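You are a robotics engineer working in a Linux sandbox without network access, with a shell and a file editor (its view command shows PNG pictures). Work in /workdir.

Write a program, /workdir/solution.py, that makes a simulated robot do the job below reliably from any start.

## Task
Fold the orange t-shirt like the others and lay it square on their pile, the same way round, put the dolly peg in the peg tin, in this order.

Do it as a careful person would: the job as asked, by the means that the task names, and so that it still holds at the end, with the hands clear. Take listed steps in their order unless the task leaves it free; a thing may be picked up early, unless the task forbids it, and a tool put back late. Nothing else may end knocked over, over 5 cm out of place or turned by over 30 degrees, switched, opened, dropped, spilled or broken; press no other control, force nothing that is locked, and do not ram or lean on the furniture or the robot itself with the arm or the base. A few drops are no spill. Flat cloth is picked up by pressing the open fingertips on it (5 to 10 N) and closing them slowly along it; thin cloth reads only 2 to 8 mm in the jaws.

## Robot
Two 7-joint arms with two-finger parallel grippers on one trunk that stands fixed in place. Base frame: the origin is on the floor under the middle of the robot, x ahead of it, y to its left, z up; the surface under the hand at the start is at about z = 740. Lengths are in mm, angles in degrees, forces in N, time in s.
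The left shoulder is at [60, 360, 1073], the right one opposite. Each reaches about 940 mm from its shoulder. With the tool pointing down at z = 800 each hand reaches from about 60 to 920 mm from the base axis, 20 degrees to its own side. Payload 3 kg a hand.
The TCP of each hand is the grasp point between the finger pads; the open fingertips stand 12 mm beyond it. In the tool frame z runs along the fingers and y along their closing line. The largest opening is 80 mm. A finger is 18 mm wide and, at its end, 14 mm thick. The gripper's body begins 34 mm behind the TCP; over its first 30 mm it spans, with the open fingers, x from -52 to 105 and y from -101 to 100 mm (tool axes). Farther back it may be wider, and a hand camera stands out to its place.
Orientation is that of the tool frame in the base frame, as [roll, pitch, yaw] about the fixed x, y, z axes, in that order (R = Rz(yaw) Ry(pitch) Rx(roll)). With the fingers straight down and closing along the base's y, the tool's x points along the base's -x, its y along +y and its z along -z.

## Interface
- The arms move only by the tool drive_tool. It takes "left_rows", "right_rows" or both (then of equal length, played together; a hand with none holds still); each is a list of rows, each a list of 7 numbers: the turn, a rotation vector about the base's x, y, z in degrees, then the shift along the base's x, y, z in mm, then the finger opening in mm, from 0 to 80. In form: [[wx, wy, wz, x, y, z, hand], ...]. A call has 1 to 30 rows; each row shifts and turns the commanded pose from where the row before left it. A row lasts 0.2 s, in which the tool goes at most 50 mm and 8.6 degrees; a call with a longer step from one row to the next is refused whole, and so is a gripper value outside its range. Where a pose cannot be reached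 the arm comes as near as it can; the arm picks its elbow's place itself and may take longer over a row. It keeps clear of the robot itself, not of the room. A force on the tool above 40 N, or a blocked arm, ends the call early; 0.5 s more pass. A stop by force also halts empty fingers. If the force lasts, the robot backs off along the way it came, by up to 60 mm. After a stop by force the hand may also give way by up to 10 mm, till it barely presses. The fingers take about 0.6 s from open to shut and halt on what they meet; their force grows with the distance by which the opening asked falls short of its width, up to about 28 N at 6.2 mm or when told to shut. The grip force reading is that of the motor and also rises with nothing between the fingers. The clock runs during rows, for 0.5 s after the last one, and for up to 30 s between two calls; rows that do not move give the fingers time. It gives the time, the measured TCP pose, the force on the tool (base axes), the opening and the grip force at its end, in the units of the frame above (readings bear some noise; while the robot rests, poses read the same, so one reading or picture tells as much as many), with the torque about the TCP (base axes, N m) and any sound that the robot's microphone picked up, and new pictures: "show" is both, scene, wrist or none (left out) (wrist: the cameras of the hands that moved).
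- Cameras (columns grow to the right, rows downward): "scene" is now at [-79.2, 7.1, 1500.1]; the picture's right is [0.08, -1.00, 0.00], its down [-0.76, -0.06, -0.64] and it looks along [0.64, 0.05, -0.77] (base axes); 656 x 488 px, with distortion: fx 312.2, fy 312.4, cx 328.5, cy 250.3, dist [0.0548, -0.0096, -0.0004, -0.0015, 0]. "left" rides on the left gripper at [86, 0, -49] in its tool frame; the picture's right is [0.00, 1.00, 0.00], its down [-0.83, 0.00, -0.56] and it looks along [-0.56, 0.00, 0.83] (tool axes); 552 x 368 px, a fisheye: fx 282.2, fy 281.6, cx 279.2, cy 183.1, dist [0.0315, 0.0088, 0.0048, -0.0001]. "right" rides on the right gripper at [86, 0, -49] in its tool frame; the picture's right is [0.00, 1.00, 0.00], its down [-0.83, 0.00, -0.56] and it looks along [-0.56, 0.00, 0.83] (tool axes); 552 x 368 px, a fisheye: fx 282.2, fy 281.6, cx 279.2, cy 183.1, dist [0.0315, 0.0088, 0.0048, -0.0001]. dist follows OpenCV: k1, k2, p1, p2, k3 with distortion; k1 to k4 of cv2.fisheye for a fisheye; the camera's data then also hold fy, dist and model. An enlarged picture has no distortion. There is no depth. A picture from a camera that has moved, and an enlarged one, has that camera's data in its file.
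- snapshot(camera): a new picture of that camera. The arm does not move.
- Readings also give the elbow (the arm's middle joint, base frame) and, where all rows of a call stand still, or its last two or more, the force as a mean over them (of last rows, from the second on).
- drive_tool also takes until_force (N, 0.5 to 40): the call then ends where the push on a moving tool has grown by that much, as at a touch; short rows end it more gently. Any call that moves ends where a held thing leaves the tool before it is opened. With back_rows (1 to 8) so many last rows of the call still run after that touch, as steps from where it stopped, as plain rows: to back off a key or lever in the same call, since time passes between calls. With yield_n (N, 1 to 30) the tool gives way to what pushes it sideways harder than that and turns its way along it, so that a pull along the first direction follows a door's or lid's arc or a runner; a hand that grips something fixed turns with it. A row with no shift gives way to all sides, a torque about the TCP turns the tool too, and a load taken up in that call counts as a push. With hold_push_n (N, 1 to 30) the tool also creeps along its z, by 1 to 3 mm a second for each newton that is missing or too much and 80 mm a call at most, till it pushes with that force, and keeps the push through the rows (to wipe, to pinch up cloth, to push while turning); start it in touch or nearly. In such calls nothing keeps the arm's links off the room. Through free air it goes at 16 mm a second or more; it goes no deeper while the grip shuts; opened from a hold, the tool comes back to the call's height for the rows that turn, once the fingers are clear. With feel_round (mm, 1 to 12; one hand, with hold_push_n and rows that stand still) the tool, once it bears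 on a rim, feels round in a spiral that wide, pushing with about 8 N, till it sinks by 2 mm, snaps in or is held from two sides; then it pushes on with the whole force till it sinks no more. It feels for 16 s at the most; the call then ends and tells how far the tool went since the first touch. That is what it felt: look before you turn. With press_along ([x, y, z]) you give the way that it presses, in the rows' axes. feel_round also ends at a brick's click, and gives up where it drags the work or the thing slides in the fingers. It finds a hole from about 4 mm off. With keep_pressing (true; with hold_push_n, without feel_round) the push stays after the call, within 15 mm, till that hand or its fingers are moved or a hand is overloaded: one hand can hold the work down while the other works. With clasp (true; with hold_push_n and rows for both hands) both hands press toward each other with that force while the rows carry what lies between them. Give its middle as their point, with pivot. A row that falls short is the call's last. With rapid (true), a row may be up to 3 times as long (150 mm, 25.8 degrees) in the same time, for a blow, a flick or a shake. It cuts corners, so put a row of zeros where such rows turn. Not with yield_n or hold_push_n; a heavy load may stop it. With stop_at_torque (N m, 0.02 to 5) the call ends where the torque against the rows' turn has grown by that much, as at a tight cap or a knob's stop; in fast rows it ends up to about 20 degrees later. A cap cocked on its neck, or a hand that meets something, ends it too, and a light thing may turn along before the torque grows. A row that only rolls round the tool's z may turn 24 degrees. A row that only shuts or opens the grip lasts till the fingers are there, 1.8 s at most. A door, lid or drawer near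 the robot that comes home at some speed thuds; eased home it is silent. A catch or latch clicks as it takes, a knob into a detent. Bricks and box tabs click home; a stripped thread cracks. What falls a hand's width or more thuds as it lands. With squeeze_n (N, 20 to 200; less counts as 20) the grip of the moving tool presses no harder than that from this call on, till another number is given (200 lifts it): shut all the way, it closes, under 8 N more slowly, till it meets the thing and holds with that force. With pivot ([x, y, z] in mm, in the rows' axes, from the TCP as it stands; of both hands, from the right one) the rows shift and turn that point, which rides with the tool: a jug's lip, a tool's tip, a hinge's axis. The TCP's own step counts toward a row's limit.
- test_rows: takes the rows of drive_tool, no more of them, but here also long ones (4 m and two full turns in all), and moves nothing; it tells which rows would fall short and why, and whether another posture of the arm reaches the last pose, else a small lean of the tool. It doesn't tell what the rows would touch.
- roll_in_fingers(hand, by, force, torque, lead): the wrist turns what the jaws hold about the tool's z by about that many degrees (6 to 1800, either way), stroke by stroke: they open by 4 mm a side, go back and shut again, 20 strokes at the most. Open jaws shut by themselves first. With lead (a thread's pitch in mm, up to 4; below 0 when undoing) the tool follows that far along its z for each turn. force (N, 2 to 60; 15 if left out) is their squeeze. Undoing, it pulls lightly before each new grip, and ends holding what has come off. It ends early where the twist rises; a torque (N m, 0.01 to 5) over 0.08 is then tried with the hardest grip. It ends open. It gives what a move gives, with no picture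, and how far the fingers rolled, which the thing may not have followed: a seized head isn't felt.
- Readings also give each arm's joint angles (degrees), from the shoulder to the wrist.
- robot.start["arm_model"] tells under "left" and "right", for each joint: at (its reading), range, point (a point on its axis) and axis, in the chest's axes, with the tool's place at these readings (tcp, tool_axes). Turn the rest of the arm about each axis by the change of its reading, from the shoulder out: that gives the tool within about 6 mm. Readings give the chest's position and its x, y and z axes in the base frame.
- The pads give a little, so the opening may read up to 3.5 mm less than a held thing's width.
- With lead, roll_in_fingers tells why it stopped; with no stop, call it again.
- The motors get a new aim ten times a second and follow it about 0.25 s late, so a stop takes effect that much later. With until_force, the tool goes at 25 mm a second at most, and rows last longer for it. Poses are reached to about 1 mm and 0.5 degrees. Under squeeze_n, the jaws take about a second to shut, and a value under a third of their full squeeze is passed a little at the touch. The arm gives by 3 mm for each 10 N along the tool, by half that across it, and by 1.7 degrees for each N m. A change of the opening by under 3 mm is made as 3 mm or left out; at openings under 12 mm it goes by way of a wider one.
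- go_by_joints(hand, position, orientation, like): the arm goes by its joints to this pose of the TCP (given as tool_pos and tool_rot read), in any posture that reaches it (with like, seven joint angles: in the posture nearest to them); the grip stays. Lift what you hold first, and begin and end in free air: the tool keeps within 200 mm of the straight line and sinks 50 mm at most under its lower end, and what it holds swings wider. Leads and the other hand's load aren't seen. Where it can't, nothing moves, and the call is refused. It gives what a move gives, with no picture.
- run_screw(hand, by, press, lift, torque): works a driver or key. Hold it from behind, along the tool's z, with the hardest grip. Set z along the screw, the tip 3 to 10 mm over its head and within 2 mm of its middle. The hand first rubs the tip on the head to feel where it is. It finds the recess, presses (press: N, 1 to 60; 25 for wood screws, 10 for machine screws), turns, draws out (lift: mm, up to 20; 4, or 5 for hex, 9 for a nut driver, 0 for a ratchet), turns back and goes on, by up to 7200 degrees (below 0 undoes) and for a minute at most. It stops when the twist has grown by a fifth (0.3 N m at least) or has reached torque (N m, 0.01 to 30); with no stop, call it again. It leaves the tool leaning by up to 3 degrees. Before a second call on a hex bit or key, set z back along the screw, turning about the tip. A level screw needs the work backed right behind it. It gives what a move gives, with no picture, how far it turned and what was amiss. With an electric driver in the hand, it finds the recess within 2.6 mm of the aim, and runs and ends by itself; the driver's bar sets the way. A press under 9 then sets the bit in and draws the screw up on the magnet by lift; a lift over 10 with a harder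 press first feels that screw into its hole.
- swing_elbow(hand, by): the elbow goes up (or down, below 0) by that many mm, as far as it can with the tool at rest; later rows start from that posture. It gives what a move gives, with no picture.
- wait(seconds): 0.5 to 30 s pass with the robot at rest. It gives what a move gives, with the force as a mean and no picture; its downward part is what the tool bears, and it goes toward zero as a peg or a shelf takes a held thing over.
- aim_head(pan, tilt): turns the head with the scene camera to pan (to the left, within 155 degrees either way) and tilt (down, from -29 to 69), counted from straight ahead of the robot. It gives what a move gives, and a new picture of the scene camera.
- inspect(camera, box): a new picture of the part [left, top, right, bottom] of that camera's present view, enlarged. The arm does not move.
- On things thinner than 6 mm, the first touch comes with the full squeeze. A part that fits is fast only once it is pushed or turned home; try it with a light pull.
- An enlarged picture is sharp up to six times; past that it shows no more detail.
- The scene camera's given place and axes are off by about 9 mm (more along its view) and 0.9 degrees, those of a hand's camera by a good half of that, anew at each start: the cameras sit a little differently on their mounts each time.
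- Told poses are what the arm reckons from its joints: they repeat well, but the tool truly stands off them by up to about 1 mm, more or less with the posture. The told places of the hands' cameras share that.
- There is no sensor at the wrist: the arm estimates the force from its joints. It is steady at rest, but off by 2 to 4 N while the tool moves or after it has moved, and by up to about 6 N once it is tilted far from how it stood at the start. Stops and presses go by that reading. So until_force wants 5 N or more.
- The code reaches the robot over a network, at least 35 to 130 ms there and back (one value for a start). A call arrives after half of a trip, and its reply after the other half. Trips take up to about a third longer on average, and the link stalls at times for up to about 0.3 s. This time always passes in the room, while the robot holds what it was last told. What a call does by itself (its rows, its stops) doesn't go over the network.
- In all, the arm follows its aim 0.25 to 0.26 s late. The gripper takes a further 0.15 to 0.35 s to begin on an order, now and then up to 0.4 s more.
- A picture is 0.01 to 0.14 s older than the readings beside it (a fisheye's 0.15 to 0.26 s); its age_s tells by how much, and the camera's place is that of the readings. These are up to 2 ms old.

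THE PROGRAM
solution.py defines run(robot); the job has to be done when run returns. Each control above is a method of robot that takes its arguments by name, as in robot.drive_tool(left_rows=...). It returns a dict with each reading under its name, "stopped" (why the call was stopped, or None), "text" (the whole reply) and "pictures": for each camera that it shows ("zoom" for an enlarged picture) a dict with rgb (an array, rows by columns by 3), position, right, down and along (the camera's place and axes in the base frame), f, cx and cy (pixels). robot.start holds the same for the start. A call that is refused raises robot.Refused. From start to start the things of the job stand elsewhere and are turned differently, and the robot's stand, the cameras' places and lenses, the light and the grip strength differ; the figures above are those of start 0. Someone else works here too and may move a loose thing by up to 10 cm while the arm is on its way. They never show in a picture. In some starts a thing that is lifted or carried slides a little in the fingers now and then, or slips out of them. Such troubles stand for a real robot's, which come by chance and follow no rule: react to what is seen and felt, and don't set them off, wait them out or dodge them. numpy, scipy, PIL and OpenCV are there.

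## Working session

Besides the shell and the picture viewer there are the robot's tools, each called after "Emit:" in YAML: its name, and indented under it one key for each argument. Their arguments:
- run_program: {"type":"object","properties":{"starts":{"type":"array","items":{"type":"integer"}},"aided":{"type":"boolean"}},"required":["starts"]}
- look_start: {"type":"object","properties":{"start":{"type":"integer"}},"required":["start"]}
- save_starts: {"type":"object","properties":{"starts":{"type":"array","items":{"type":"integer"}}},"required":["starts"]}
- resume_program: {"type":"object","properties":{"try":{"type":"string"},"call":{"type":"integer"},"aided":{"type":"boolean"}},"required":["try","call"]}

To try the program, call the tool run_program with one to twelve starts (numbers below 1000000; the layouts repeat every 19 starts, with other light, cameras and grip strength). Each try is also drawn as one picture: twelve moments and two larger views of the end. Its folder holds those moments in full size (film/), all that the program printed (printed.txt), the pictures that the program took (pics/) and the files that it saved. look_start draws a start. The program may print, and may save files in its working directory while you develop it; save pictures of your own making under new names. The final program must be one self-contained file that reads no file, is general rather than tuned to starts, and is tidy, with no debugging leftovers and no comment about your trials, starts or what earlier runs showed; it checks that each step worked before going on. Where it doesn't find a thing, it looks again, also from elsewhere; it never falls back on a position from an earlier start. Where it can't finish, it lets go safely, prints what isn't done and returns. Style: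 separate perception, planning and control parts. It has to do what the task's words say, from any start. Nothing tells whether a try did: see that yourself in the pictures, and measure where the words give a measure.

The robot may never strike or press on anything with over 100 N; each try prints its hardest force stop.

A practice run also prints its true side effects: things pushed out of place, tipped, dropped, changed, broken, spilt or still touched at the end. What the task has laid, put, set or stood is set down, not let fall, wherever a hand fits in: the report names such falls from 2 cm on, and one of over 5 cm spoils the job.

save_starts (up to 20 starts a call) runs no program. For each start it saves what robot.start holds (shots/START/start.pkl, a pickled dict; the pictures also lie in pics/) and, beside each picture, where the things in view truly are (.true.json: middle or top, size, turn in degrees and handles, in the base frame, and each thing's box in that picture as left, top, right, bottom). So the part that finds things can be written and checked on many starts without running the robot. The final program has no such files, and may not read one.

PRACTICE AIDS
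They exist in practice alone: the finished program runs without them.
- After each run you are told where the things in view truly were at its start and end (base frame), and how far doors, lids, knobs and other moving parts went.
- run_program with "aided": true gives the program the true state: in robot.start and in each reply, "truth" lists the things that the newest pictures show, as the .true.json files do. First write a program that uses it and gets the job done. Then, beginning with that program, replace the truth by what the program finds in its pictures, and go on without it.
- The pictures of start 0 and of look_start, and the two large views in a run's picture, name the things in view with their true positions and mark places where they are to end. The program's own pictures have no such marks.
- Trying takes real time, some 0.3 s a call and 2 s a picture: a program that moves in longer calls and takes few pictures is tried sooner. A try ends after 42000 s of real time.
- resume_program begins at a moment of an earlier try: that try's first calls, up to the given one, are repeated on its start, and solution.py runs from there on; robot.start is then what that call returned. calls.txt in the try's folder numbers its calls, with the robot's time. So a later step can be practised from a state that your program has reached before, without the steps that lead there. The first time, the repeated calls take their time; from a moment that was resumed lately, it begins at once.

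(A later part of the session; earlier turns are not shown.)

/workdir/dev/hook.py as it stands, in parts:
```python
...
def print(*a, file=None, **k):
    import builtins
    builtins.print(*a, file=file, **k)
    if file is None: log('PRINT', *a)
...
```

```bash
cd /workdir && cat src/b4_slab.py src/e1_unfold.py; ls runs | tail -30; cat dev/widths.py dev/grow.py dev/t14.py
```

```text
class Slab:
    """Something oblong as seen from above: its frame lies at its middle, with x along its straight sides."""

    def __init__(self, outline, about=None):
        middle, sides, angle = cv2.minAreaRect(outline.astype(np.float32))
        about = angle + 90 * (sides[1] > sides[0]) if about is None else about
        frame = Frame(np.array(middle), about + wrap(angle - about, 90))
        local = frame.from_table(outline)
        flanks = local[np.abs(local[:, 0]) < local[:, 0].max() - 35]
        if len(flanks) > 40:
            slopes = [stats.siegelslopes(*flanks[flanks[:, 1] * side > 0][::3].T[::-1])[0] for side in (1, -1)]
            frame = Frame(frame.origin, frame.angle + heading((1.0, np.mean(slopes))))
            local = frame.from_table(outline)
        self.outline = outline
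        self.frame = Frame(frame.to_table((local.min(0) + local.max(0)) / 2), frame.angle)
        self.size = np.ptp(local, axis=0)
        self.fullness = cv2.contourArea(outline.astype(np.float32)) / self.size.prod()

    def beyond(self, points):
        return (np.abs(self.frame.from_table(points)) - self.size / 2).max(-1)

    def bulge(self):
        """The most by which a part of either side, or of the end that x points away from, stands out of the rest."""
        grid = Grid(-self.size / 2, self.size / 2, 1.0)
        mask = grid.fill(self.frame.from_table(self.outline))
        return max(np.median(side.argmax(0)) for side in (mask, mask[::-1], mask.T))

    def collar(self, direction=1):
        """The collar at the end toward which x points, or at the other end, and how far the outline is off it."""
        end = self.frame.to_table((direction * self.size[0] / 2, 0))
        return find_collar(self.outline, Frame(end, self.frame.angle + 90 + 90 * direction))

    def collar_first(self):
        return self if self.collar()[1] < self.collar(-1)[1] else Slab(self.outline, self.frame.angle + 180)


def creased_share(cloth, slab):
    """The share of a folded shirt's top, away from its collar, print and rim, that shows sharp shadows."""
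    light = np.log(cloth.sight.rgb[..., 0].astype(np.float32) + 6)
    sharp = ndimage.gaussian_gradient_magnitude(light, 2.0) > 0.035
    neck = slab.frame.to_table((slab.size[0] / 2, 0))
    plain = (depth_inside(cloth.sight.orange, cloth.grid) > 12) & (cloth.depth > 32)
    plain &= length(cloth.grid.points - neck) > 90
    return (sharp & plain).sum() / (plain.sum() + 1)


def find_neckline(cloth, slab):
    """The lowest point of the neckline on a folded shirt: its rib shows as two dark arcs, one within the other."""
    light = np.log(cloth.sight.rgb[..., 0].astype(np.float32) + 6)
    inside = depth_inside(cloth.sight.orange, cloth.grid) > 5
    xx, xy, yy = (inside * ndimage.gaussian_filter(light, 1.5, order=order) for order in ((0, 2), (1, 1), (2, 0)))
    rays = unit(slab.frame.angle + 180 + np.arange(-55, 56, 5)).T
    furrows = [np.clip(xx * x * x + 2 * xy * x * y + yy * y * y, -0.0033, 0.01) for x, y in rays]
    lows = slab.frame.to_table(Grid((-95, -60), (-30, 61), 2.0).points.reshape(-1, 1, 2) + (slab.size[0] / 2, 0))
    fits = []
    for radius in (35, 42, 50, 60):
        middles = lows + radius * unit(slab.frame.angle)
        score = sum(cloth.grid.read(furrow, middles + np.outer((radius, radius + RIB_WIDTH), ray)).mean(1)
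                    for furrow, ray in zip(furrows, rays))
        fits.append((-score.max(), lows[np.argmax(score), 0]))
    return cheapest(fits)[0]


def faults_of_fold(cloth, slab, size, slack):
    """In what a folded shirt is unlike those on the pile; a slack of 0 asks for the best, one of 1 for what will do."""
    aside = abs(slab.frame.from_table(find_neckline(cloth, slab))[1])
    checks = {'its size is wrong': np.all(np.abs(slab.size - size) < 17 + 5 * slack),
              'it is not square': slab.fullness > 0.82 - 0.03 * slack,
              'something sticks out': slab.bulge() < 12 + 4 * slack,
              'its collar is not in the middle': aside < 17 + 9 * slack,
              'its front is not on top': cloth.print_shows,
              'it is not smooth': creased_share(cloth, slab) < 0.07 + 0.03 * slack}
    return [fault for fault, fine in checks.items() if not fine]


def edge_offset(slab, pile):
    """The most by which a corner of a slab lies off the pile's edges."""
    return np.abs(turned(slab.frame.corners(slab.size) - pile.frame.corners(pile.size), -pile.frame.angle)).max()


def find_peg(masks, ground, grid):
    """The dolly peg: in one of the masks of wood, a thing of its length and width with its ground all round it."""
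    found = []
    for wood in masks:
        for part in blobs(ndimage.binary_closing(wood, np.ones((int(6 / grid.cell) | 1,) * 2)), grid, 500):
            middle, sides, angle = cv2.minAreaRect(grid.points[part].astype(np.float32))
            around = ground[np.abs(depth_inside(~part, grid) - 12) < 4].mean()
            unlike = abs(max(sides) - PEG_LENGTH) / 30 + abs(min(sides) - PEG_WIDTH) / 20 + 2 * (1 - around)
            if unlike < 1.3:
                found.append((unlike, Frame(np.array(middle), angle + 90 * (sides[1] > sides[0]))))
    if not found:
        raise Setback('the dolly peg is not in sight')
    return min(found, key=lambda option: option[0])[1]


def lies_in(peg, tin):
    return tin.beyond(peg.corners((PEG_LENGTH, 0))).max() < 0


def is_in_place(tin, sight):
    """Whether a close view shows the tin's yellow where the tin was seen before, and not beside it."""
    beyond = tin.beyond(sight.grid.points[sight.yellow])
    return (beyond < 0).sum() > 1500 and (beyond > 11).sum() < 120


class Spreading:
    """Takes the shirt out of its heap and lays it flat and face down along the lane."""

    HOLD_Z = TABLE + 480.0

    def __init__(self, bench):
        self.bench, self.arms, self.eyes, self.table = bench, bench.arms, bench.eyes, bench.table
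        self.finder = LieFinder()

    @property
    def lane(self):
        return self.bench.lane

    def open_up(self, heap):
        self.fetch(heap)
        self.hang_by_far_ends(self.look(), away_from(self.lane.to_table((400, 40))))

    def run(self):
        """Gives the spread cloth and its frame, which runs from the collar to the hem."""
        layings, sides, kinds = 0, itertools.cycle((-60, 70, 180)), itertools.cycle(((CUFF, HEM), (HEM, CUFF)))
        for allowed in np.linspace(0.06, 0.085, 12):
            with self.bench.trying():
                cloth = self.look()
                lie, misfit = self.finder.fit(cloth, creased=False)
                if misfit < allowed and not cloth.print_shows and abs(wrap(lie.angle + 180 - self.lane.angle)) < 20:
                    collar = collar_of(cloth, lie)[0].origin
                    return cloth, Frame(collar, heading((lie.x, lie.y) - collar))
                if misfit > 0.06:
                    creased = self.finder.fit(cloth, creased=True)
                    lie, misfit = creased if creased[1] < misfit - 0.015 else (lie, misfit)
                layings += 1
                if not (misfit < 0.14 and layings <= 3 and self.lay_again(cloth, lie)):
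                    layings = 0
                    if misfit < 0.1:
                        cost = near_corners(*(corners_of(cloth, lie, kind) for kind in next(kinds)))
                    else:
                        cost = away_from(cloth.middle - 600 * unit(self.lane.angle + next(sides)))
                    self.hang_by_far_ends(cloth, cost)
        raise Setback('the shirt does not come to lie flat')

    def look(self):
        """The shirt in the lane; if it lies elsewhere it is fetched first."""
        middle = self.lane.to_table((SHIRT_LENGTH / 2, 0))
        for _ in range(3):
            sight = self.eyes.look('right', middle, 330, TABLE + 5)
            self.table.update(sight)
            self.bench.lane = plan_lane(self.table)
            with suppress(Setback):
                cloth = Cloth(sight)
                if length(cloth.middle - middle) < 200:
                    return cloth
            self.fetch(self.eyes.survey().find_shirt())
        raise Setback('the shirt does not come to lie in the lane')

    def lay_again(self, cloth, lie):
        """Lift the shirt by its shoulders or its hem and lay it on its front, with its collar toward the robot."""
        for holds, away in ((shoulder_holds, False), (hem_holds, True)):
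            pairs = holds(cloth, lie)
            if print_may_be_covered(cloth, lie):
                pairs += [pair[::-1] for pair in pairs]
            for left, right in pairs:
                turn = wrap(heading(left.point - right.point) - 90 - self.lane.angle)
                plans = abs(turn) < 110 and plan_two_pinches((left, right), self.table, swivel=45)
                if plans:
                    self.arms.pinch_both(plans)
                    self.lay(away)
                    return True
        return False

    def grab(self, hand, point):
        """Take the heap by its top; cloth that lies flat or on the pile is pinched in its middle or at a corner."""
        for attempt in range(5):
            cloth = Cloth(self.eyes.look(hand, point, 200, TABLE + 50, height=400))
            point = cloth.middle if attempt == 0 else cloth.innermost()
            pose = eased(hand, make_pose(point, TABLE + 56, 0.0))
            floor = PILE_TOP if length(point - self.table.find_pile()) < 115 else TABLE
            if floor == TABLE and attempt < 2:
                self.arms.jaws[hand] = 40.0
                self.arms.travel({hand: pose})
                self.arms.jaws[hand] = 0.0
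                self.arms.follow({hand: [pose]}, rest=1)
            else:
                pinch = Pinch(pose, np.zeros(2), 40.0 + 10 * attempt, 0.0)
                if floor == PILE_TOP and attempt < 4:
                    tip = cloth.tips(away_from(point + 300 * unit(45 + 90 * attempt)))[0]
                    pinch = plan_upright_pinch(hand, tip.point + 50 * unit(tip.inward), tip.inward, width=66.0, tilt=5)
                self.arms.pinch({hand: pinch._replace(pose=at_height(pinch.pose, floor + 12))}, thickness=45)
            if self.arms.holds(hand):
                return
        raise Setback('the shirt could not be picked up')

    def fetch(self, point):
        """Lift the shirt with one hand and draw it out along the lane."""
        hand = 'left' if point[1] + self.lane.to_table((200, 0))[1] > 0 else 'right'
        self.grab(hand, point)
        first, last = (make_pose(self.lane.to_table((along, 40)), TABLE + z, self.lane.angle - 90)
                       for along, z in ((-20, 440), (380, 55)))
        self.arms.carry({hand: [at_height(self.arms.pose(hand), TABLE + 440), first]}, rest=2)
        self.arms.carry({hand: plan_drawing(first, last)})
        self.arms.release({hand: self.lane.angle}, width=60.0)

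    def take_tip(self, hand, cloth, cost):
        pinches = (plan_pinch(hand, tip, depth, self.table, self.arms.pose(hand)[3], swivel=90)
                   for tip in cloth.tips(cost) for depth in (28, 40))
        for pinch in itertools.islice(filter(None, pinches), 6):
            self.arms.pinch({hand: pinch}, thickness=2)
            if self.arms.holds(hand):
                return
        raise Setback('no tip of the shirt could be pinched')

    def hang_by_far_ends(self, cloth, cost):
        """Hang the shirt from a tip in the right hand, draw it out, take its other end with the left and lay it."""
        self.take_tip('right', cloth, cost)
        pose = self.arms.pose('right')
        first, last = plan_drawing_out(self.lane, pose[3])
        self.arms.carry({'right': [at_height(pose, TABLE + 200), first]}, rest=3)
        self.arms.carry({'right': plan_drawing(first, last)})
        cloth = Cloth(self.eyes.look('left', self.lane.to_table((220, 90)), 240, TABLE + 8, height=420))
        self.take_tip('left', cloth, away_from(last[:2]))
        self.lay(away=True)

    def stretch(self, along):
        """Lift the shirt with both hands and pull it taut between them; gives the pair of poses at that span."""
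        poses = self.arms.poses()
        across = (poses['left'] - poses['right'])[:2]
        turn = wrap(self.lane.angle + 90 - heading(across))
        pair = Pair(self.lane, {hand: poses[hand][3] + turn for hand in HANDS}, max(length(across) - 15, 190.0))
        lifted, held = pair.at(max(along, 140), TABLE + 270), pair.at(along, self.HOLD_Z)
        self.arms.carry({hand: [at_height(poses[hand], poses[hand][2] + 70), lifted[hand], held[hand]]
                         for hand in HANDS})
        self.arms.carry({hand: [pose] for hand, pose in pair._replace(span=520).at(along, self.HOLD_Z).items()},
                        step=6, until_force=5)
        return pair._replace(span=length((self.arms.pose('left') - self.arms.pose('right'))[:2]) - 18)

    def lay(self, away):
        """Lay the shirt down with both hands while going away from the robot or toward it."""
        first, last = plan_laying_away(self.stretch(40), self.table) if away else plan_laying_toward(self.stretch(250))
        ways = {hand: plan_drawing(first[hand], plan_letting_go(hand, last[hand], self.table)) for hand in HANDS}
        self.arms.carry({hand: plan_setting_down(hand, way, self.table) for hand, way in ways.items()})
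        self.arms.release(dict.fromkeys(HANDS, self.lane.angle + (0 if away else 180)))


041_start301
041_start302
042_start292
043_start292
044_start292
045_start292
046_start303
046_start304
046_start305
046_start306
046_start307
046_start308
046_start309
046_start310
046_start311
046_start312
046_start313
046_start314
047_start303
047_start304
047_start305
047_start306
047_start307
047_start308
047_start309
047_start310
047_start311
047_start312
047_start313
047_start314
import re,glob,sys,numpy as np
np.set_printoptions(precision=0,suppress=True,linewidth=200)
for r in sys.argv[1:]:
    X=[]
    for f in sorted(glob.glob(f'/workdir/runs/{r}_*/log.txt')):
        for l in open(f):
            if l.startswith('  SIDES'): s=eval(re.search(r'\[\[.*?\]\]',l)[0])
            if l.startswith('STRIP'): X.append(s)
    X=np.array(X); print(r,len(X),'\n',np.median(X,0),'\n sum',np.median(X.sum(1),0),'sd',X.sum(1).std(0))
import re,glob,sys,numpy as np
for f in sorted(sum((glob.glob(f'/workdir/runs/{r}_*/log.txt') for r in sys.argv[1:]),[])):
    last=None;seq=None
    for l in list(open(f))+['PRINT']:
        if l.startswith('LOOK'): n=int(l.split()[1])
        m=re.match(r'  FOLD \[(\d+), (\d+)\] full 0(\S+)\d bulge (\d+) neckline \[.*?, (-?\d+)\] creased \S+ off (\[.*?\]) (\S+) edge (\d+)',l)
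        if m:
            last='%s %s %s b%s n%s'%m.groups()[:5]
            if seq is not None: seq.append(last+' %s %s e%s'%m.groups()[5:])
        if 'FOLD push' in l and seq: seq.append(l[11:].strip().replace(' ',''))
        if 'draw_up.carry' in l and seq is None: seq=[f.split('/')[3].replace('_start',':')+':%d'%n,last]
        if seq and (l.startswith('PRINT') or l.startswith('STACKED')): print(' | '.join(seq),l.strip()[-20:]); seq=None
PATIENCE = 0.0
_halving = plan_halving
def plan_halving(strip, collar, offset, poses, table):
    a = V['arms']; d = unit(heading(poses['right'] - poses['left']))
    r = a.robot._r.test_rows(left_rows=[[0, 0, 0, 2 * d[0], 2 * d[1], 0, 0]] * 30)
    import re
    m = re.search(r'row (\d+)', r['text'])
    log('  GAP %.0f' % arm_gap(poses), 'free', m and 2 * int(m[1]), *[R(poses[h]) for h in HANDS], *[R(np.array(a.reading[h + '_joint angles']) - posture(h, poses[h])[0]) for h in HANDS], r['text'][:100].replace('\n', ' '))
    return _halving(strip, collar, offset, poses, table)
def run(robot):
    bench = Bench(Spy(robot)); V['arms'] = bench.arms
    try: put_shirt_on_pile(bench)
    except Setback as e: print(e)
_look2 = Spreading.look
def look2(self):
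    if self.arms.reading['t'] > 420: raise SystemExit
    return _look2(self)
Spreading.look = look2
```

```bash
cd /workdir && python dev/widths.py 047; python dev/grow.py 047; grep -h GAP runs/047_*/log.txt | cut -c1-250; for s in 309; do grep -n -i -B6 -A6 "force" runs/047_start$s/log.txt | cut -c1-260 | head -60; done
```

```text
047 11 
 [[84. 83. 82. 83. 82.]
 [86. 87. 87. 81. 80.]] 
 sum [164. 167. 168. 162. 159.] sd [23. 42. 32.  9.  7.]
047:303:13 | 227 185 .88 b6 n12 | 224 194 .86 b6 n16 [4, 0] -1.9 e12 | [-70,-65][-13,1] | 229 198 .84 b8 n18 [-1, -2] -5.1 e22 | [-80,61][-1,-3] | [-82,-56][-1,-7] STACKED
047:304:14 | 227 179 .87 b5 n12 | 217 201 .81 b14 n-8 [3, 10] 0.8 e22 | [-42,-49][-30,-7] | 209 210 .77 b7 n-28 [-6, 5] 2.3 e25 | [-84,66][5,-7] | [-62,-60][-22,0] | 208 209 .79 b14 n-34 [-16, 3] -3.7 e27  front is not on top
047:306:13 | 219 180 .87 b7 n2 | 223 201 .85 b11 n4 [-6, 8] 0.3 e19 | [-67,-54][-8,-3] | 224 198 .86 b9 n2 [-10, 9] -0.1 e18 | [-93,67][18,-5] | 214 196 .89 b7 n0 [-6, 9] 1.4 e20 | [-74,-53][-2,-4] STACKED
047:308:13 | 217 180 .86 b3 n6 | 213 187 .88 b8 n2 [3, 6] -0.3 e11 | [-71,-57][-8,-4] | 217 185 .88 b5 n0 [-1, 8] -0.4 e11 | [-76,68][3,-7] | [-77,-55][-2,-5] STACKED
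047:309:14 | 227 194 .84 b10 n2 | 220 192 .86 b9 n8 [1, -10] 0.4 e17 | [-66,-73][-13,7] | 225 193 .86 b9 n6 [-2, -10] -0.6 e19 | [-78,58][4,7] | [-80,-70][1,7] STACKED
047:310:13 | 226 183 .88 b5 n10 | 226 201 .81 b19 n18 [-1, 7] -3.7 e26 | [-64,-54][-18,-7] | 224 203 .84 b11 n2 [-6, 6] -5.0 e28 | [-83,64][1,-7] | [-72,-56][-10,-7] e square on the pile
047:311:13 | 234 179 .89 b5 n6 | 227 189 .85 b12 n2 [0, -5] 0.8 e12 | [-57,-67][-22,7] | 228 190 .85 b10 n0 [-6, -5] -4.2 e19 | [-86,51][-3,2] | [-77,-60][-3,0] STACKED
047:312:13 | 219 178 .88 b5 n4 | 213 185 .88 b6 n-2 [1, 2] 0.6 e7 | [-74,-56][-6,0] | 217 188 .87 b9 n-4 [-2, 0] 0.6 e7 | [-78,53][4,0] | [-79,-54][-1,-2] STACKED
047:313:14 | 223 171 .88 b6 n-8 | 217 176 .88 b9 n-4 [-3, 1] 2.6 e8 | [-73,-58][-7,6] | 218 177 .88 b9 n-14 [-5, 1] 2.5 e11 | [-81,41][10,5] | [-76,-56][-4,4] STACKED
047:314:13 | 232 187 .87 b8 n2 | 220 203 .84 b10 n-10 [2, 2] 0.5 e15 | [-53,-68][-30,5] | 218 204 .87 b6 n-24 [-8, 1] -2.8 e18 | [-84,55][-1,-4] | [-76,-68][-8,4] is not in the middle
  GAP 47 free None [402, -43, 757, -81, -6, 12] [432, -158, 758, 99, -2, -15] [-4, 0, 6, 0, 10, 0, -10] [9, -1, 1, -9, 79, 16, -68] every row is in reach
  GAP 51 free None [359, 11, 758, -82, -6, 17] [367, -102, 758, 97, -2, -18] [-28, 5, 34, -3, 40, -1, -42] [40, 1, -27, -12, 102, 36, -84] every row is in reach
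  GAP 48 free None [466, 41, 758, -86, -5, 14] [475, -75, 758, 95, -3, -15] [-16, 1, 18, 0, 12, 1, -14] [4, 0, 4, -6, 60, 9, -51] every row is in reach
  GAP 56 free None [325, -359, 758, -63, -12, 14] [375, -480, 758, 118, 5, -18] [-11, 1, 11, -2, -35, 4, 23] [8, 0, -1, -2, 39, 6, -30] every row is in reach
  GAP 70 free None [351, -132, 758, -72, -9, 16] [392, -261, 757, 108, 1, -15] [-1, 0, 0, 0, -2, 0, 2] [18, -1, -5, -9, 82, 20, -68] every row is in reach
  GAP 50 free None [460, 49, 756, -86, -5, 9] [467, -73, 757, 94, -3, -18] [-3, 0, 6, -1, 18, 1, -16] [10, 0, -1, -8, 75, 16, -64] every row is in reach
  GAP 50 free None [409, -128, 758, -77, -8, 17] [448, -251, 757, 103, -3, -7] [-7, 0, 6, 0, -4, 0, 2] [0, 0, 8, -4, 46, 4, -38] every row is in reach
  GAP 49 free None [383, -13, 757, -67, -10, 12] [416, -129, 757, 114, 1, -13] [-2, 0, 1, 0, -3, 0, 2] [4, 0, 5, -6, 64, 10, -54] every row is in reach
  GAP 49 free None [348, 153, 759, -97, -2, 15] [328, 34, 757, 83, -5, -12] [18, -2, -5, -14, 106, 28, -92] [-6, 0, 7, 0, 6, 0, -6] every row is in reach
  GAP 45 free None [453, -20, 758, -81, -7, 17] [469, -124, 758, 100, -1, -19] [-10, 1, 16, -3, 40, 2, -38] [16, 0, -7, -8, 77, 20, -64] every row is in reach
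47-  COLLAR [535, -342] 57 2.1
48-t=140/801 pinch.pinch.travel l[447, -222, 802, -33, -8, 4] f[-2, 0, 2] w39.6 g0 r[668, -350, 802, 102, -1, -3] f[1, 2, 1] w39.8 g0 
49-t=143/823 pinch_both.pinch.pinch l[447, -221, 758, -33, -9, 4] f[-1, -1, 2] w39.6 g0 r[667, -353, 758, 102, -1, -3] f[2, 0, 0] w39.8 g0 
50-t=146/868 pinch_both.pinch.pinch l[457, -210, 755, -33, -9, 4] f[-2, -1, 7] w2.3 g30 r[683, -350, 756, 102, -1, -3] f[-2, -1, 7] w4.1 g32 
51-t=147/884 pinch_both.pinch.pinch l[457, -210, 755, -33, -9, 4] f[-1, -1, 7] w2.3 g31 r[683, -350, 756, 102, -1, -3] f[-2, 0, 8] w4.1 g32 
52-t=150/937 lay.stretch.carry l[549, -32, 1216, -76, 0, 0] f[-2, 1, 0] w2.3 g30 r[613, -276, 1216, 59, 0, 0] f[0, -1, -1] w4.0 g32 
53:t=152/957 lay.stretch.carry l[544, -17, 1217, -77, 0, 0] f[-1, -2, 0] w2.3 g30 r[618, -291, 1216, 58, 0, 0] f[-1, 3, 0] w4.0 g32 stopped in row 5 (right hand): the force on the tool changed by as much as was asked; the commanded pose now l
54-t=158/1025 lay_again.lay.carry l[364, -75, 765, -77, 0, 0] f[-1, 0, 2] w2.3 g30 r[432, -334, 767, 58, 0, 0] f[0, 1, -1] w3.8 g32 
55-t=159/1037 lay_again.lay.release l[364, -75, 765, -77, 0, 0] f[-1, 0, 2] w28.4 g0 r[432, -334, 767, 58, 0, 0] f[0, 0, -1] w27.7 g0 
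56-t=160/1043 lay_again.lay.release l[340, -81, 833, -77, 0, 0] f[0, 0, 1] w28.4 g0 r[409, -341, 834, 58, 0, 0] f[0, 0, -1] w27.7 g0 
57-t=162/1045 look.travel.rise l[340, -81, 1031, -77, 0, 0] f[-1, 0, 0] w28.4 g0 r[409, -340, 1031, 58, 0, 0] f[1, -1, 0] w79.6 g0 
58-t=169/1049 look.look.travel r[580, -113, 1180, 60, 12, 21] f[0, -1, 0] w79.6 g0 
59-LOOK 6 call 74 [[728, 6, 745], [754, -280, 742], [502, -388, 747], [375, 19, 747]] [367, -239, 742] 0.86 774.0
--
62-  FIT True [ 718.5 -131.   356.9    1.     1.     7.8   27.6] 1.00 0.97 misfit 0.055 area 128826 print False
63-  COLLAR [359, -242] 16 4.1
64-t=181/1060 pinch.pinch.travel l[359, -93, 802, -74, -1, 0] f[-1, 0, 1] w40.3 g0 r[441, -368, 802, 106, -4, 8] f[0, 0, 1] w39.6 g0 
65-t=183/1077 pinch_both.pinch.pinch l[359, -94, 758, -74, -1, -1] f[-1, -1, 2] w40.3 g0 r[442, -367, 758, 106, -4, 8] f[0, -1, -1] w39.6 g0 
66-t=186/1124 pinch_both.pinch.pinch l[374, -91, 754, -74, -2, 0] f[-3, -1, 6] w2.9 g32 r[458, -363, 755, 106, -4, 8] f[0, 0, 7] w3.1 g32 
67-t=189/1185 lay.stretch.carry l[546, -24, 1218, -76, 0, 0] f[0, 1, 0] w2.9 g32 r[616, -286, 1219, 104, 0, 0] f[1, 0, -1] w3.1 g32 
68:t=191/1229 lay.stretch.carry l[537, 12, 1218, -76, 0, 0] f[0, -3, 1] w2.9 g32 r[627, -321, 1218, 104, 0, 0] f[-1, 2, -2] w3.1 g32 stopped in row 8 (left hand): the force on the tool changed by as much as was asked; the commanded pose now li
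69-t=197/1338 lay_again.lay.carry l[355, -46, 766, -77, 0, 0] f[0, 0, 2] w2.9 g32 r[440, -363, 767, 104, 0, 0] f[0, 2, 0] w3.1 g32 
70-t=198/1362 lay_again.lay.release l[355, -46, 766, -77, 0, 0] f[0, 0, 1] w27.7 g0 r[440, -363, 767, 104, 0, 0] f[0, 1, 0] w28.1 g0 
71-t=200/1377 lay_again.lay.release l[333, -53, 834, -77, 0, 0] f[-2, 0, 1] w27.7 g0 r[417, -370, 834, 104, 0, 0] f[0, 0, 1] w28.1 g0 
72-t=202/1379 look.travel.rise l[333, -53, 1031, -77, 0, 0] f[-2, 0, -1] w27.7 g0 r[416, -369, 1031, 104, 0, 0] f[0, -1, 0] w79.7 g0 
73-t=210/1385 look.look.travel r[534, -106, 1181, 105, -6, 23] f[0, 1, 0] w79.7 g0 
74-LOOK 7 call 89 [[710, 41, 748], [750, -258, 742], [479, -400, 746], [364, 58, 746]] [342, -198, 742] 0.93 769.0
--
122-  COLLAR [334, -203] 15 2.5
123-  SIDES [334, -203] 17.2 [[85, 87, 86, 81, 76], [94, 92, 87, 79, 83]] None
124-  SLAB [540, -141] 17.7 [438, 180] 0.874
125-STRIP
126-t=310/1928 pinch.pinch.travel l[334, -134, 805, -73, -9, 16] f[0, 1, 1] w44.5 g0 r[375, -267, 804, 107, 2, -6] f[1, 0, 1] w43.9 g0 
127-t=313/1948 pinch_both.pinch.pinch l[334, -135, 761, -73, -9, 16] f[-2, 0, 1] w44.5 g0 r[375, -268, 762, 108, -2, -7] f[2, 0, 1] w43.9 g0 
128:t=315/1985 pinch_both.pinch.pinch l[339, -135, 758, -72, -10, 16] f[-1, 0, 3] w15.7 g1 r[378, -267, 756, 108, -2, -7] f[0, 0, 5] w16.7 g0 stopped in row 8 (right hand): the force on the tool passed its limit at 54 N (the readings are from after the
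129:PRINT Setback: stopped in row 8 (right hand): the force on the tool passed its limit at 54 N (the readings are from after the stop); the commanded pose is now the measured one
130-t=316/2006 trying.let_go.release l[339, -135, 757, -72, -10, 16] f[0, -1, 1] w49.9 g0 r[378, -267, 756, 108, -2, -7] f[3, 1, 8] w49.5 g0 
131-t=317/2025 trying.let_go.release l[362, -129, 825, -72, -10, 16] f[0, 0, 1] w49.9 g0 r[400, -260, 823, 108, -2, -7] f[2, 1, -1] w49.9 g0 
132-t=319/2026 halve.travel.rise l[363, -119, 1031, -72, -10, 16] f[-1, 0, 2] w49.9 g0 r[406, -271, 1029, 108, -2, -7] f[1, 0, 0] w49.9 g0 
133-t=333/2037 pinch.pinch.travel l[333, -135, 805, -72, -9, 16] f[-1, 0, 1] w43.7 g0 r[374, -268, 805, 108, 2, -15] f[0, 1, 0] w43.9 g0 
134-t=335/2050 pinch_both.pinch.pinch l[333, -135, 761, -72, -9, 16] f[-1, 0, 2] w43.7 g0 r[375, -268, 761, 108, 1, -15] f[1, 0, 1] w43.9 g0 
135-t=338/2110 pinch_both.pinch.pinch l[351, -132, 758, -72, -9, 16] f[-3, -1, 7] w3.8 g20 r[392, -261, 757, 108, 1, -15] f[-1, 0, 7] w2.9 g23 
```

```bash
cd /workdir && ls runs/047_start309 runs/046_start312; cat runs/047_start309/printed.txt | head; cat dev/hook.py
```

```text
runs/046_start312:
calls.txt
film
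film.png
pics
printed.txt
solution.py

runs/047_start309:
calls.txt
film
film.png
log.txt
map.png
o01.jpg
o01.pkl
o02.jpg
o02.pkl
o03.jpg
o03.pkl
o04.jpg
o04.pkl
o05.jpg
o05.pkl
o06.jpg
o06.pkl
o07.jpg
o07.pkl
o08.jpg
o08.pkl
o09.jpg
o09.pkl
o10.jpg
o10.pkl
o11.jpg
o11.pkl
o12.jpg
o12.pkl
o13.jpg
o13.pkl
o14.jpg
o14.pkl
o15.jpg
o15.pkl
o16.jpg
o16.pkl
pics
printed.txt
solution.py
survey.pkl
Setback: stopped in row 8 (right hand): the force on the tool passed its limit at 54 N (the readings are from after the stop); the commanded pose is now the measured one
# ---- dev hooks
import pickle, time, traceback
LOG = open('log.txt', 'w'); T0 = time.time(); PICS = []
np.set_printoptions(precision=1, suppress=True, linewidth=200)
def log(*a):
    print(*a, file=LOG, flush=True)
def R(x):
    return np.round(np.asarray(x, float)).astype(int).tolist()
_drive = Arms.drive
def drive(self, steps, **o):
    try:
        _drive(self, steps, **o)
    finally:
        r = self.reading
        who = [f.name for f in traceback.extract_stack()[-7:-1] if f.name not in ('follow', 'run', '<module>', 'wrapped')][-3:]
        log('t=%.0f/%.0f' % (r['t'], time.time() - T0), '.'.join(who), *['%s%s f%s w%.1f g%.0f' % (h[0], R(self.pose(h)), R(r[h + '_contact_force']), r[h + '_opening'], r[h + '_gripper_force']) for h in steps], (r['stopped'] or '')[:110])
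Arms.drive = drive
_follow = Arms.follow
def follow(self, ways, **o):
    _follow(self, ways, **o)
    for h, w in ways.items():
        e = self.pose(h) - w[-1]
        if np.abs(e).max() > 8 and 'until_force' not in o: log('  SHORT', h, R(e), R(self.reading[h + '_joint angles']), 'gap %.0f' % arm_gap({h: self.pose(h) for h in HANDS}), [l[:200] for l in self.reading['text'].split(chr(10)) if 'short' in l or 'row' in l][:1])
Arms.follow = follow
class Spy:
    def __init__(self, robot): self._r = robot; self.truth = None; self.n = 0
    def __getattr__(self, k):
        f = getattr(self._r, k)
        if k in ('start', 'Refused'): return f
        def wrapped(**kw):
            try: r = f(**kw); self.n += 1
            except self._r.Refused as e: log('  REFUSED', k, str(e)[:250]); raise
            if k == 'inspect': self.truth = r.get('truth')
            return r
        return wrapped
def flush():
    if PICS:
        s, im = PICS[-1]
        cv2.imwrite('o%02d.jpg' % len(PICS), im.transpose(1, 0, 2)[::-1, ::-1, ::-1])
def draw(points, colour, closed=True):
    if not PICS: return
    s, im = PICS[-1]
    if len(points): cv2.polylines(im, [np.round(s.grid.cells(points)).astype(np.int32)], closed, colour, 2)
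    flush()
_look = Eyes.glance
def look(self, hand, point, radius, z, **k):
    s = _look(self, hand, point, radius, z, **k)
    if PICS: PICS[-1] = None
    PICS.append((s, s.rgb.copy())); flush()
    t = [t for t in self.arms.robot.truth or [] if 'orange' in t['name']]
    pickle.dump(dict(view=vars(s.view), tint=s.table_tint, point=point, radius=radius, z=z, truth=self.arms.robot.truth), open('o%02d.pkl' % len(PICS), 'wb'))
    log('LOOK', len(PICS), 'call', self.arms.robot.n, *([R(t[0]['own_corners']), R(t[0]['neck']), t[0]['lies_open'], t[0]['top_z']] if t else []))
    if t:
        for p, c in zip(t[0]['own_corners'] + [t[0]['neck']], ((0, 0, 255), (0, 255, 255), (255, 0, 255), (255, 255, 255), (0, 0, 0))):
            draw(np.array(p[:2]) + 5 * unit(np.arange(0, 360, 45)).T, c)
    return s
Eyes.glance = look
_fit = LieFinder.fit
def fit(self, cloth, creased):
    lie, m = _fit(self, cloth, creased)
    log('  FIT', creased, np.array(lie), '%.2f %.2f misfit %.3f' % (lie.scale_x, lie.scale_y, m), 'area', len(cloth.points), 'print', cloth.print_shows)
    if creased or m < .15:
        for l in lie.layers(SHIRT): draw(l, (255, 255, 0) if creased else (255, 255, 255))
    return lie, m
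LieFinder.fit = fit
_pinch = Arms.pinch
def pinch(self, pinches, **k):
    for p in pinches.values():
        d = p.slide / length(p.slide) * p.width / 2
        draw([p.pose[:2] - d, p.pose[:2] + d], (0, 255, 0))
    _pinch(self, pinches, **k)
Arms.pinch = pinch
_survey = Eyes.survey
def survey(self):
    t = _survey(self)
    log('MOUNTS', {h: np.round(m, 3).tolist() for h, m in self.mounts.items()}, {h: np.round(m.astype(float), 3).tolist() for h, m in self.table_tints.items()})
    pickle.dump([(vars(s.view), s.table_tint) for s in t.sights], open('survey.pkl', 'wb'))
    return t
Eyes.survey = survey
_lane = plan_lane
def plan_lane(table):
    l = _lane(table); log('  LANE', R(l.origin), l.angle)
    im = np.dstack([table.top * 120, table.things * 255, table.GRID.fill(l.to_table(SHIRT * (-1, 1) + (435, 0))) * 255]).astype(np.uint8)
    cv2.imwrite('map.png', im.transpose(1, 0, 2)[::-1, ::-1])
    return l
def print(*a, file=None, **k):
    import builtins
    builtins.print(*a, file=file, **k)
    if file is None: log('PRINT', *a)
def resumed(robot):
    """A bench rebuilt from the saved calibration whose hand positions match best."""
    import base64, zlib
    b = Bench.__new__(Bench); b.arms = arms = Arms(Spy(robot)); b.eyes = Eyes(arms)
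    arms.jaws = {h: 0.0 if arms.opening(h) < 15 else arms.opening(h) if arms.opening(h) < 75 else OPEN for h in HANDS}
    b.table = t = b.eyes.survey()
    t._set_things(t.things & (depth_inside(~ndimage.binary_fill_holes(t.agreed('orange', 0.3)), t.GRID) > 20), t.low)
    b.lane = plan_lane(t)
    return b
_slab = Slab.__init__
def slab(self, outline, about=None):
    _slab(self, outline, about)
    log('  SLAB', R(self.frame.origin), '%.1f' % self.frame.angle, R(self.size), '%.3f' % self.fullness)
    if PICS: draw(self.frame.to_table(self.size / 2 * np.array([(1, 1), (1, -1), (-1, -1), (-1, 1)])), (255, 255, 255))
Slab.__init__ = slab
_flap = plan_flap
def plan_flap(cloth, frame, side, half, flat):
    f = _flap(cloth, frame, side, half, flat)
    draw(frame.to_table([(0, half * side), (430, half * side)]), (0, 255, 255))
    if f: draw(f.target + 3 * unit(np.arange(0, 360, 45)).T, (0, 255, 0))
    log('  SIDES', R(frame.origin), '%.1f' % frame.angle, [R([reach_out(cloth, frame, s, d) for s in (40, 120, 200, 300, 380)]) for d in (1, -1)], f and (R(frame.from_table(f.edge.point)), R(frame.from_table(f.target))))
    return f
V = {}
_swing = Arms.swing
def swing(self, hand, pose):
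    _swing(self, hand, pose)
    j = np.array(self.reading[hand + '_joint angles']); e = self.pose(hand) - pose
    if np.abs(j - posture(hand, pose)[0]).max() > SWING_LOG or np.abs(e).max() > 4: log('  SWING', hand, 't=%.0f' % self.reading['t'], R(pose), R(e), R(j), R(j - posture(hand, pose)[0]))
Arms.swing = swing
SWING_LOG = 35
_collar = find_collar
def find_collar(outline, rough):
    f, m = _collar(outline, rough); log('  COLLAR', R(f.origin), R(f.angle), '%.1f' % m)
    draw(f.to_table(COLLAR), (0, 255, 255), False)
    return f, m

_faults = faults_of_fold
def faults_of_fold(cloth, slab, pile, slack):
    f = _faults(cloth, slab, pile, slack); log('  JUDGE', slack, f)
    return [] if V.get('lax') and slab.fullness > 0.75 else f
_shirt = Stacking.look_at_shirt
def look_at_shirt(self, frame, floor):
    cloth, slab = _shirt(self, frame, floor); c = find_neckline(cloth, slab); pile = self.pile
    log('  FOLD', R(slab.size), 'full %.3f bulge %.0f neckline %s creased %.3f' % (slab.fullness, slab.bulge(), R(slab.frame.from_table(c)), creased_share(cloth, slab)),
        'off', R(pile.frame.from_table(slab.frame.origin)), '%.1f' % wrap(slab.frame.angle - pile.frame.angle), 'edge %.0f' % edge_offset(slab, pile),
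        *['neck %s' % R(slab.frame.from_table(t['neck'][:2])) for t in self.arms.robot.truth or [] if 'orange' in t['name']])
    return cloth, slab
Stacking.look_at_shirt = look_at_shirt
_squaring = plan_squaring
def plan_squaring(shirt, before, pile, side):
    p = _squaring(shirt, before, pile, side)
    for a, b in [p]: draw([a, a + b], (0, 255, 0)); log('  FOLD push', R(pile.from_table(a)), R(turned(b, -pile.angle)))
    return p
def marked(cls, name, before, after):
    g = getattr(cls, name)
    def f(*a, **k):
        if before: log(before)
        r = g(*a, **k)
        if after: log(after)
        return r
    setattr(cls, name, f)
marked(Folding, 'fold_sides', None, 'STRIP'); marked(Stacking, 'run', None, 'STACKED'); marked(PegPutting, 'run', 'PEG', 'PEGDONE')
_run = run
```

```bash
cd /workdir && grep -n "SIDES\|PRINT\|LOOK\|LANE\|STRIP\|SLAB" runs/047_start305/log.txt | cut -c1-220; grep -n -A12 "PRINT" runs/047_start305/log.txt | head -5; cat dev/pick.py
```

```text
7:  LANE [340, -200] 18.0
9:LOOK 1 call 19 [[419, 236, 746], [412, 211, 746], [474, 137, 745], [348, 285, 745]] [458, 272, 745] 0.24 818.0
10:  SLAB [396, -505] 178.0 [216, 179] 0.910
13:  SLAB [396, -505] 358.0 [216, 179] 0.910
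15:LOOK 2 call 23 [[419, 236, 746], [412, 211, 746], [474, 137, 745], [348, 285, 745]] [458, 272, 745] 0.24 818.0
24:LOOK 3 call 35 [[545, -46, 761], [515, -99, 742], [416, -131, 741], [518, -58, 741]] [588, -213, 741] 0.31 803.0
25:  LANE [340, -200] 18.0
32:LOOK 4 call 44 [[540, -55, 744], [508, -253, 752], [579, -467, 956], [545, -173, 741]] [512, -388, 743] 0.35 969.0
43:LOOK 5 call 58 [[615, 158, 753], [498, -96, 752], [749, -325, 755], [403, -51, 743]] [556, -253, 742] 0.6 774.0
44:  LANE [340, -200] 18.0
58:LOOK 6 call 73 [[698, 81, 755], [764, -218, 744], [467, -373, 747], [379, 80, 745]] [334, -160, 742] 0.93 764.0
59:  LANE [340, -200] 18.0
62:  SIDES [325, -164] 12.9 [[188, 235, 181, 158, 159], [198, 244, 156, 155, 154]] ([397, 159], [396, 25])
71:LOOK 7 call 84 [[722, -61, 769], [768, -212, 744], [469, -372, 746], [408, 83, 745]] [334, -156, 742] 0.84 770.0
73:  SIDES [328, -160] 12.9 [[154, 222, 181, 91, 84], [197, 247, 159, 156, 154]] ([131, 219], [107, -39])
74:PRINT Setback: a side of the shirt could not be pinched
76:LOOK 8 call 86 [[722, -61, 769], [768, -212, 744], [469, -372, 746], [408, 83, 745]] [334, -156, 742] 0.84 770.0
78:  SIDES [328, -158] 12.7 [[154, 221, 179, 91, 84], [196, 249, 159, 156, 154]] ([132, 219], [108, -39])
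79:PRINT Setback: a side of the shirt could not be pinched
81:LOOK 9 call 88 [[722, -61, 769], [768, -212, 744], [469, -372, 746], [408, 83, 745]] [334, -156, 742] 0.84 770.0
83:  SIDES [328, -160] 12.9 [[154, 222, 182, 91, 84], [198, 246, 158, 156, 154]] ([132, 220], [108, -39])
84:PRINT Setback: a side of the shirt could not be pinched
86:LOOK 10 call 90 [[722, -61, 769], [768, -212, 744], [469, -372, 746], [408, 83, 745]] [334, -156, 742] 0.84 770.0
88:  SIDES [328, -160] 13.2 [[153, 221, 181, 90, 82], [200, 247, 159, 157, 156]] ([395, -155], [399, -25])
97:LOOK 11 call 101 [[724, -59, 767], [738, -91, 763], [510, -341, 746], [408, 83, 745]] [336, -157, 742] 0.72 777.0
99:  SIDES [330, -157] 13.0 [[155, 220, 177, 90, 82], [152, 226, 186, 88, 82]] ([132, -221], [108, 39])
108:LOOK 12 call 112 [[724, -58, 768], [730, -75, 755], [426, -89, 766], [408, 83, 745]] [337, -159, 742] 0.6 769.0
110:  SIDES [331, -163] 13.9 [[156, 223, 184, 91, 83], [83, 88, 90, 87, 81]] None
111:  SLAB [536, -70] 1.9 [436, 325] 0.617
112:STRIP
113:PRINT Setback: the shirt's sides are not folded in straight
114:PRINT the orange shirt does not lie neatly folded on the pile
74:PRINT Setback: a side of the shirt could not be pinched
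75-t=191/1106 fold_sides.look.travel r[596, -95, 1181, 15, 23, 6] f[-3, -1, -1] w79.6 g0 
76-LOOK 8 call 86 [[722, -61, 769], [768, -212, 744], [469, -372, 746], [408, 83, 745]] [334, -156, 742] 0.84 770.0
77-  COLLAR [328, -158] 13 2.1
78-  SIDES [328, -158] 12.7 [[154, 221, 179, 91, 84], [196, 249, 159, 156, 154]] ([132, 219], [108, -39])
import sys,glob,cv2,numpy as np
# pick.py width cols crop run:start:n,n,n ...   (n may be a-b)
w,cols,crop=int(sys.argv[1]),int(sys.argv[2]),float(sys.argv[3]); ims=[]
for a in sys.argv[4:]:
    run,st,ns=a.split(':')
    fs=sorted(glob.glob(f'runs/{int(run):03d}_start{st}/o*.jpg'),key=lambda f:int(f.split('/o')[-1][:-4]))
    idx=[]
    for n in ns.split(','):
        if n.startswith('-'): idx+=list(range(max(len(fs)+int(n),0),len(fs)))
        elif '-' in n: idx+=list(range(int(n.split('-')[0])-1,int(n.split('-')[1])))
        else: idx.append(int(n)-1)
    for i in idx:
        if i>=len(fs): ims.append(np.zeros((w,w,3),np.uint8)); continue
        im=cv2.imread(fs[i]); n=int(len(im)*crop); im=cv2.resize(im[n:len(im)-n,n:len(im)-n],(w,w),interpolation=cv2.INTER_AREA)
        lab=f'{run}:{st}:{i+1}'
        cv2.putText(im,lab,(3,12),0,0.42,(0,0,0),3);cv2.putText(im,lab,(3,12),0,0.42,(255,255,255),1); ims.append(im)
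while len(ims)%cols: ims.append(np.zeros((w,w,3),np.uint8))
cv2.imwrite('pics/a.png',np.vstack([np.hstack(ims[i:i+cols]) for i in range(0,len(ims),cols)]))
```

```bash
cd /workdir && python dev/pick.py 500 2 0.0 47:305:7,12 && python - <<'E'
import cv2,numpy as np
a=cv2.imread('pics/a.png'); m=cv2.imread('runs/047_start305/map.png'); print(m.shape)
m=cv2.resize(m,(1000,int(1000*m.shape[0]/m.shape[1])),interpolation=cv2.INTER_NEAREST)
cv2.imwrite('pics/a.png',np.vstack([a,m]))
E
cat src/b2_things.py
```

```text
(334, 650, 3)
def blobs(mask, grid, least):
    """The connected parts of a mask that cover at least that many square mm, largest first."""
    _, labels, sizes, _ = cv2.connectedComponentsWithStats(mask.astype(np.uint8))
    areas = sizes[1:, cv2.CC_STAT_AREA] * grid.cell ** 2
    return [labels == index + 1 for index in np.argsort(-areas) if areas[index] >= least]


def find_blob(mask, grid, areas, name):
    """The outline of the largest part of a mask whose area lies in a range."""
    parts = [part for part in blobs(mask, grid, areas[0]) if part.sum() * grid.cell ** 2 < areas[1]]
    if not parts:
        raise Setback(f'{name} is not in sight')
    return grid.outline(parts[0])


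def depth_inside(mask, grid):
    return np.minimum(cv2.distanceTransform(mask.astype(np.uint8), cv2.DIST_L2, 5), 1e4) * grid.cell


def without_specks(mask, grid, size):
    cells = int(size / grid.cell) | 1
    return cv2.morphologyEx(mask.astype(np.uint8), cv2.MORPH_OPEN, np.ones((cells, cells), np.uint8)) > 0


def bare_table(rgb, tints, seen, grid):
    """Where the colour is the table's usual one, and where it drifts off that only slowly, as with the light."""
    def near(colour):
        return seen & np.all(np.abs(tints - colour) < (0.16, 0.06), -1)

    light = rgb.max(-1).astype(np.float32)
    usual = bare = near(0.0) & (light < OVEREXPOSED)
    window = (int(110 / grid.cell),) * 2
    for _ in range(4):
        wide = without_specks(bare, grid, 40).astype(np.float32)
        share = cv2.blur(wide, window)
        brightest = np.maximum(1.15 * cv2.blur(light * wide, window) / (share + 0.01), OVEREXPOSED)
        drifted = cv2.blur(tints * wide[..., None], window) / (share + 0.08)[..., None]
        bare = usual | near(drifted) & (light < brightest)
    return usual, bare


class Sight:
    """A view laid on a level of the table and sorted by colour."""

    def __init__(self, view, table_tint, grid, z):
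        self.view, self.table_tint, self.grid = view, table_tint, grid
        self.rgb, self.seen = view.from_above(grid, z)
        tints = tint(self.rgb) - table_tint
        warm, green = np.moveaxis(tints, -1, 0)
        self.greenness = green
        self.usual, self.bare = bare_table(self.rgb, tints, self.seen, grid)
        self.orange = without_specks(self.seen & (warm > 0.8) & (np.abs(green + 0.04) < 0.17), grid, 3)
        self.yellow = without_specks(self.seen & (warm > 0.7) & (green > 0.14), grid, 3)
        self.wood = without_specks(self.seen & (np.abs(warm - 0.62) < 0.28) & (np.abs(green - 0.04) < 0.09), grid, 3)
        self.green = without_specks(self.seen & (warm < 0.45) & (green > 0.19), grid, 3)

    def on_level(self, z):
        return Sight(self.view, self.table_tint, self.grid, z)


class TableMap:
    """Where the table is and what stands on it."""

    GRID = Grid((150, -1050), (1150, 900), 3.0)

    def __init__(self, sights):
        grid = self.GRID
        self.sights, self.seen = sights, sum(sight.seen.astype(int) for sight in sights)
        usual = blobs(without_specks(self.agreed('usual', 0.3), grid, 12), grid, 1e5)
        if not usual:
            raise Setback('the table is not in sight')
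        rows = np.flatnonzero(usual[0].any(1))
        near = grid.points[rows, usual[0][rows].argmax(1)]
        slope, offset = stats.siegelslopes(near[:, 0], near[:, 1])
        outline = grid.outline(usual[0] & (grid.points @ (1, -slope) >= offset))
        self.top = grid.fill(cv2.convexHull(outline.astype(np.float32))[:, 0])
        self.from_edge = depth_inside(self.top, grid) - depth_inside(~self.top, grid)
        self.far_edge = np.where(self.top, grid.points[..., 0], 0).max(1)
        self.boxes = self._find_boxes()
        bare = blobs(without_specks(self.top & self.agreed('bare', 0.3), grid, 12), grid, 0)[0]
        self._set_things(self.top & ~bare, self.agreed('yellow') | self.agreed('wood'))

    def agreed(self, colour, share=0.5):
        return sum(getattr(sight, colour).astype(int) for sight in self.sights) > share * self.seen

    def _find_boxes(self):
        """The oblongs that the large things cover; the basket's walls are told from the table only in some views."""
        grid = self.GRID
        votes = sum((sight.seen & ~sight.bare & ~sight.on_level(TABLE + 48).bare).astype(int) for sight in self.sights)
        solid = without_specks(ndimage.binary_fill_holes(self.top & (votes > 0.25 * self.seen)), grid, 70)
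        return grid.fill(*(cv2.boxPoints(cv2.minAreaRect(grid.outline(part).astype(np.float32)))
                           for part in blobs(solid, grid, 25e3)))

    def _find(self, colour, areas, name):
        return find_blob(self.agreed(colour) & (self.from_edge > -9), self.GRID, areas, name).mean(0)

    def find_shirt(self):
        return self._find('orange', (6e3, 3e5), 'the orange shirt')

    def find_pile(self):
        return self._find('green', (15e3, 9e4), 'the pile of shirts')

    def find_tin(self):
        return self._find('yellow', (6e3, 4e4), 'the peg tin')

    def find_peg(self):
        ground = self.agreed('bare') | self.agreed('yellow')
        return find_peg([self.agreed('wood', share) & self.top for share in (0.3, 0.5)], ground, self.GRID).origin

    def _set_things(self, things, low):
        grid = self.GRID
        parts = blobs(without_specks(things & (self.from_edge > 9), grid, 8), grid, 500)
        self.things, self.low = things & np.any(parts, 0), low
        tall = without_specks(self.things & (depth_inside(~without_specks(low, grid, 8), grid) > 15), grid, 8)
        tall = ~without_specks(~(tall | self.boxes), grid, 70)
        self.from_things, self.from_tall = (depth_inside(~mask, grid) - depth_inside(mask, grid)
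                                            for mask in (self.things | tall, tall))

    def update(self, sight):
        """Take in what has moved; what the shirt hides stays as it was last seen."""
        sight = Sight(sight.view, sight.table_tint, self.GRID, TABLE)
        known = ndimage.minimum_filter(sight.seen, 5)
        known &= depth_inside(without_specks(~sight.orange, self.GRID, 110), self.GRID) > 25
        self._set_things(np.where(known, ~sight.bare, self.things),
                         np.where(known, sight.yellow | sight.wood, self.low))

    def leave_out(self, *polygons):
        self._set_things(self.things & ~self.GRID.fill(*polygons), self.low)

    def clearance(self, points, tall=False):
        """How far points are from all things, or from those that are taller than the tin."""
        return self.GRID.read(self.from_tall if tall else self.from_things, points)

    def inset(self, points):
        return self.GRID.read(self.from_edge, points)

    def overreach(self, points):
        """How far points reach beyond the table's far edge, behind which tall things may stand."""
        rows = self.far_edge > np.median(self.far_edge) - 100
        return (points[:, 0] - np.interp(points[:, 1], self.GRID.points[rows, 0, 1], self.far_edge[rows])).max()

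    def room(self, points):
        return np.minimum(self.clearance(points), self.inset(points))
```

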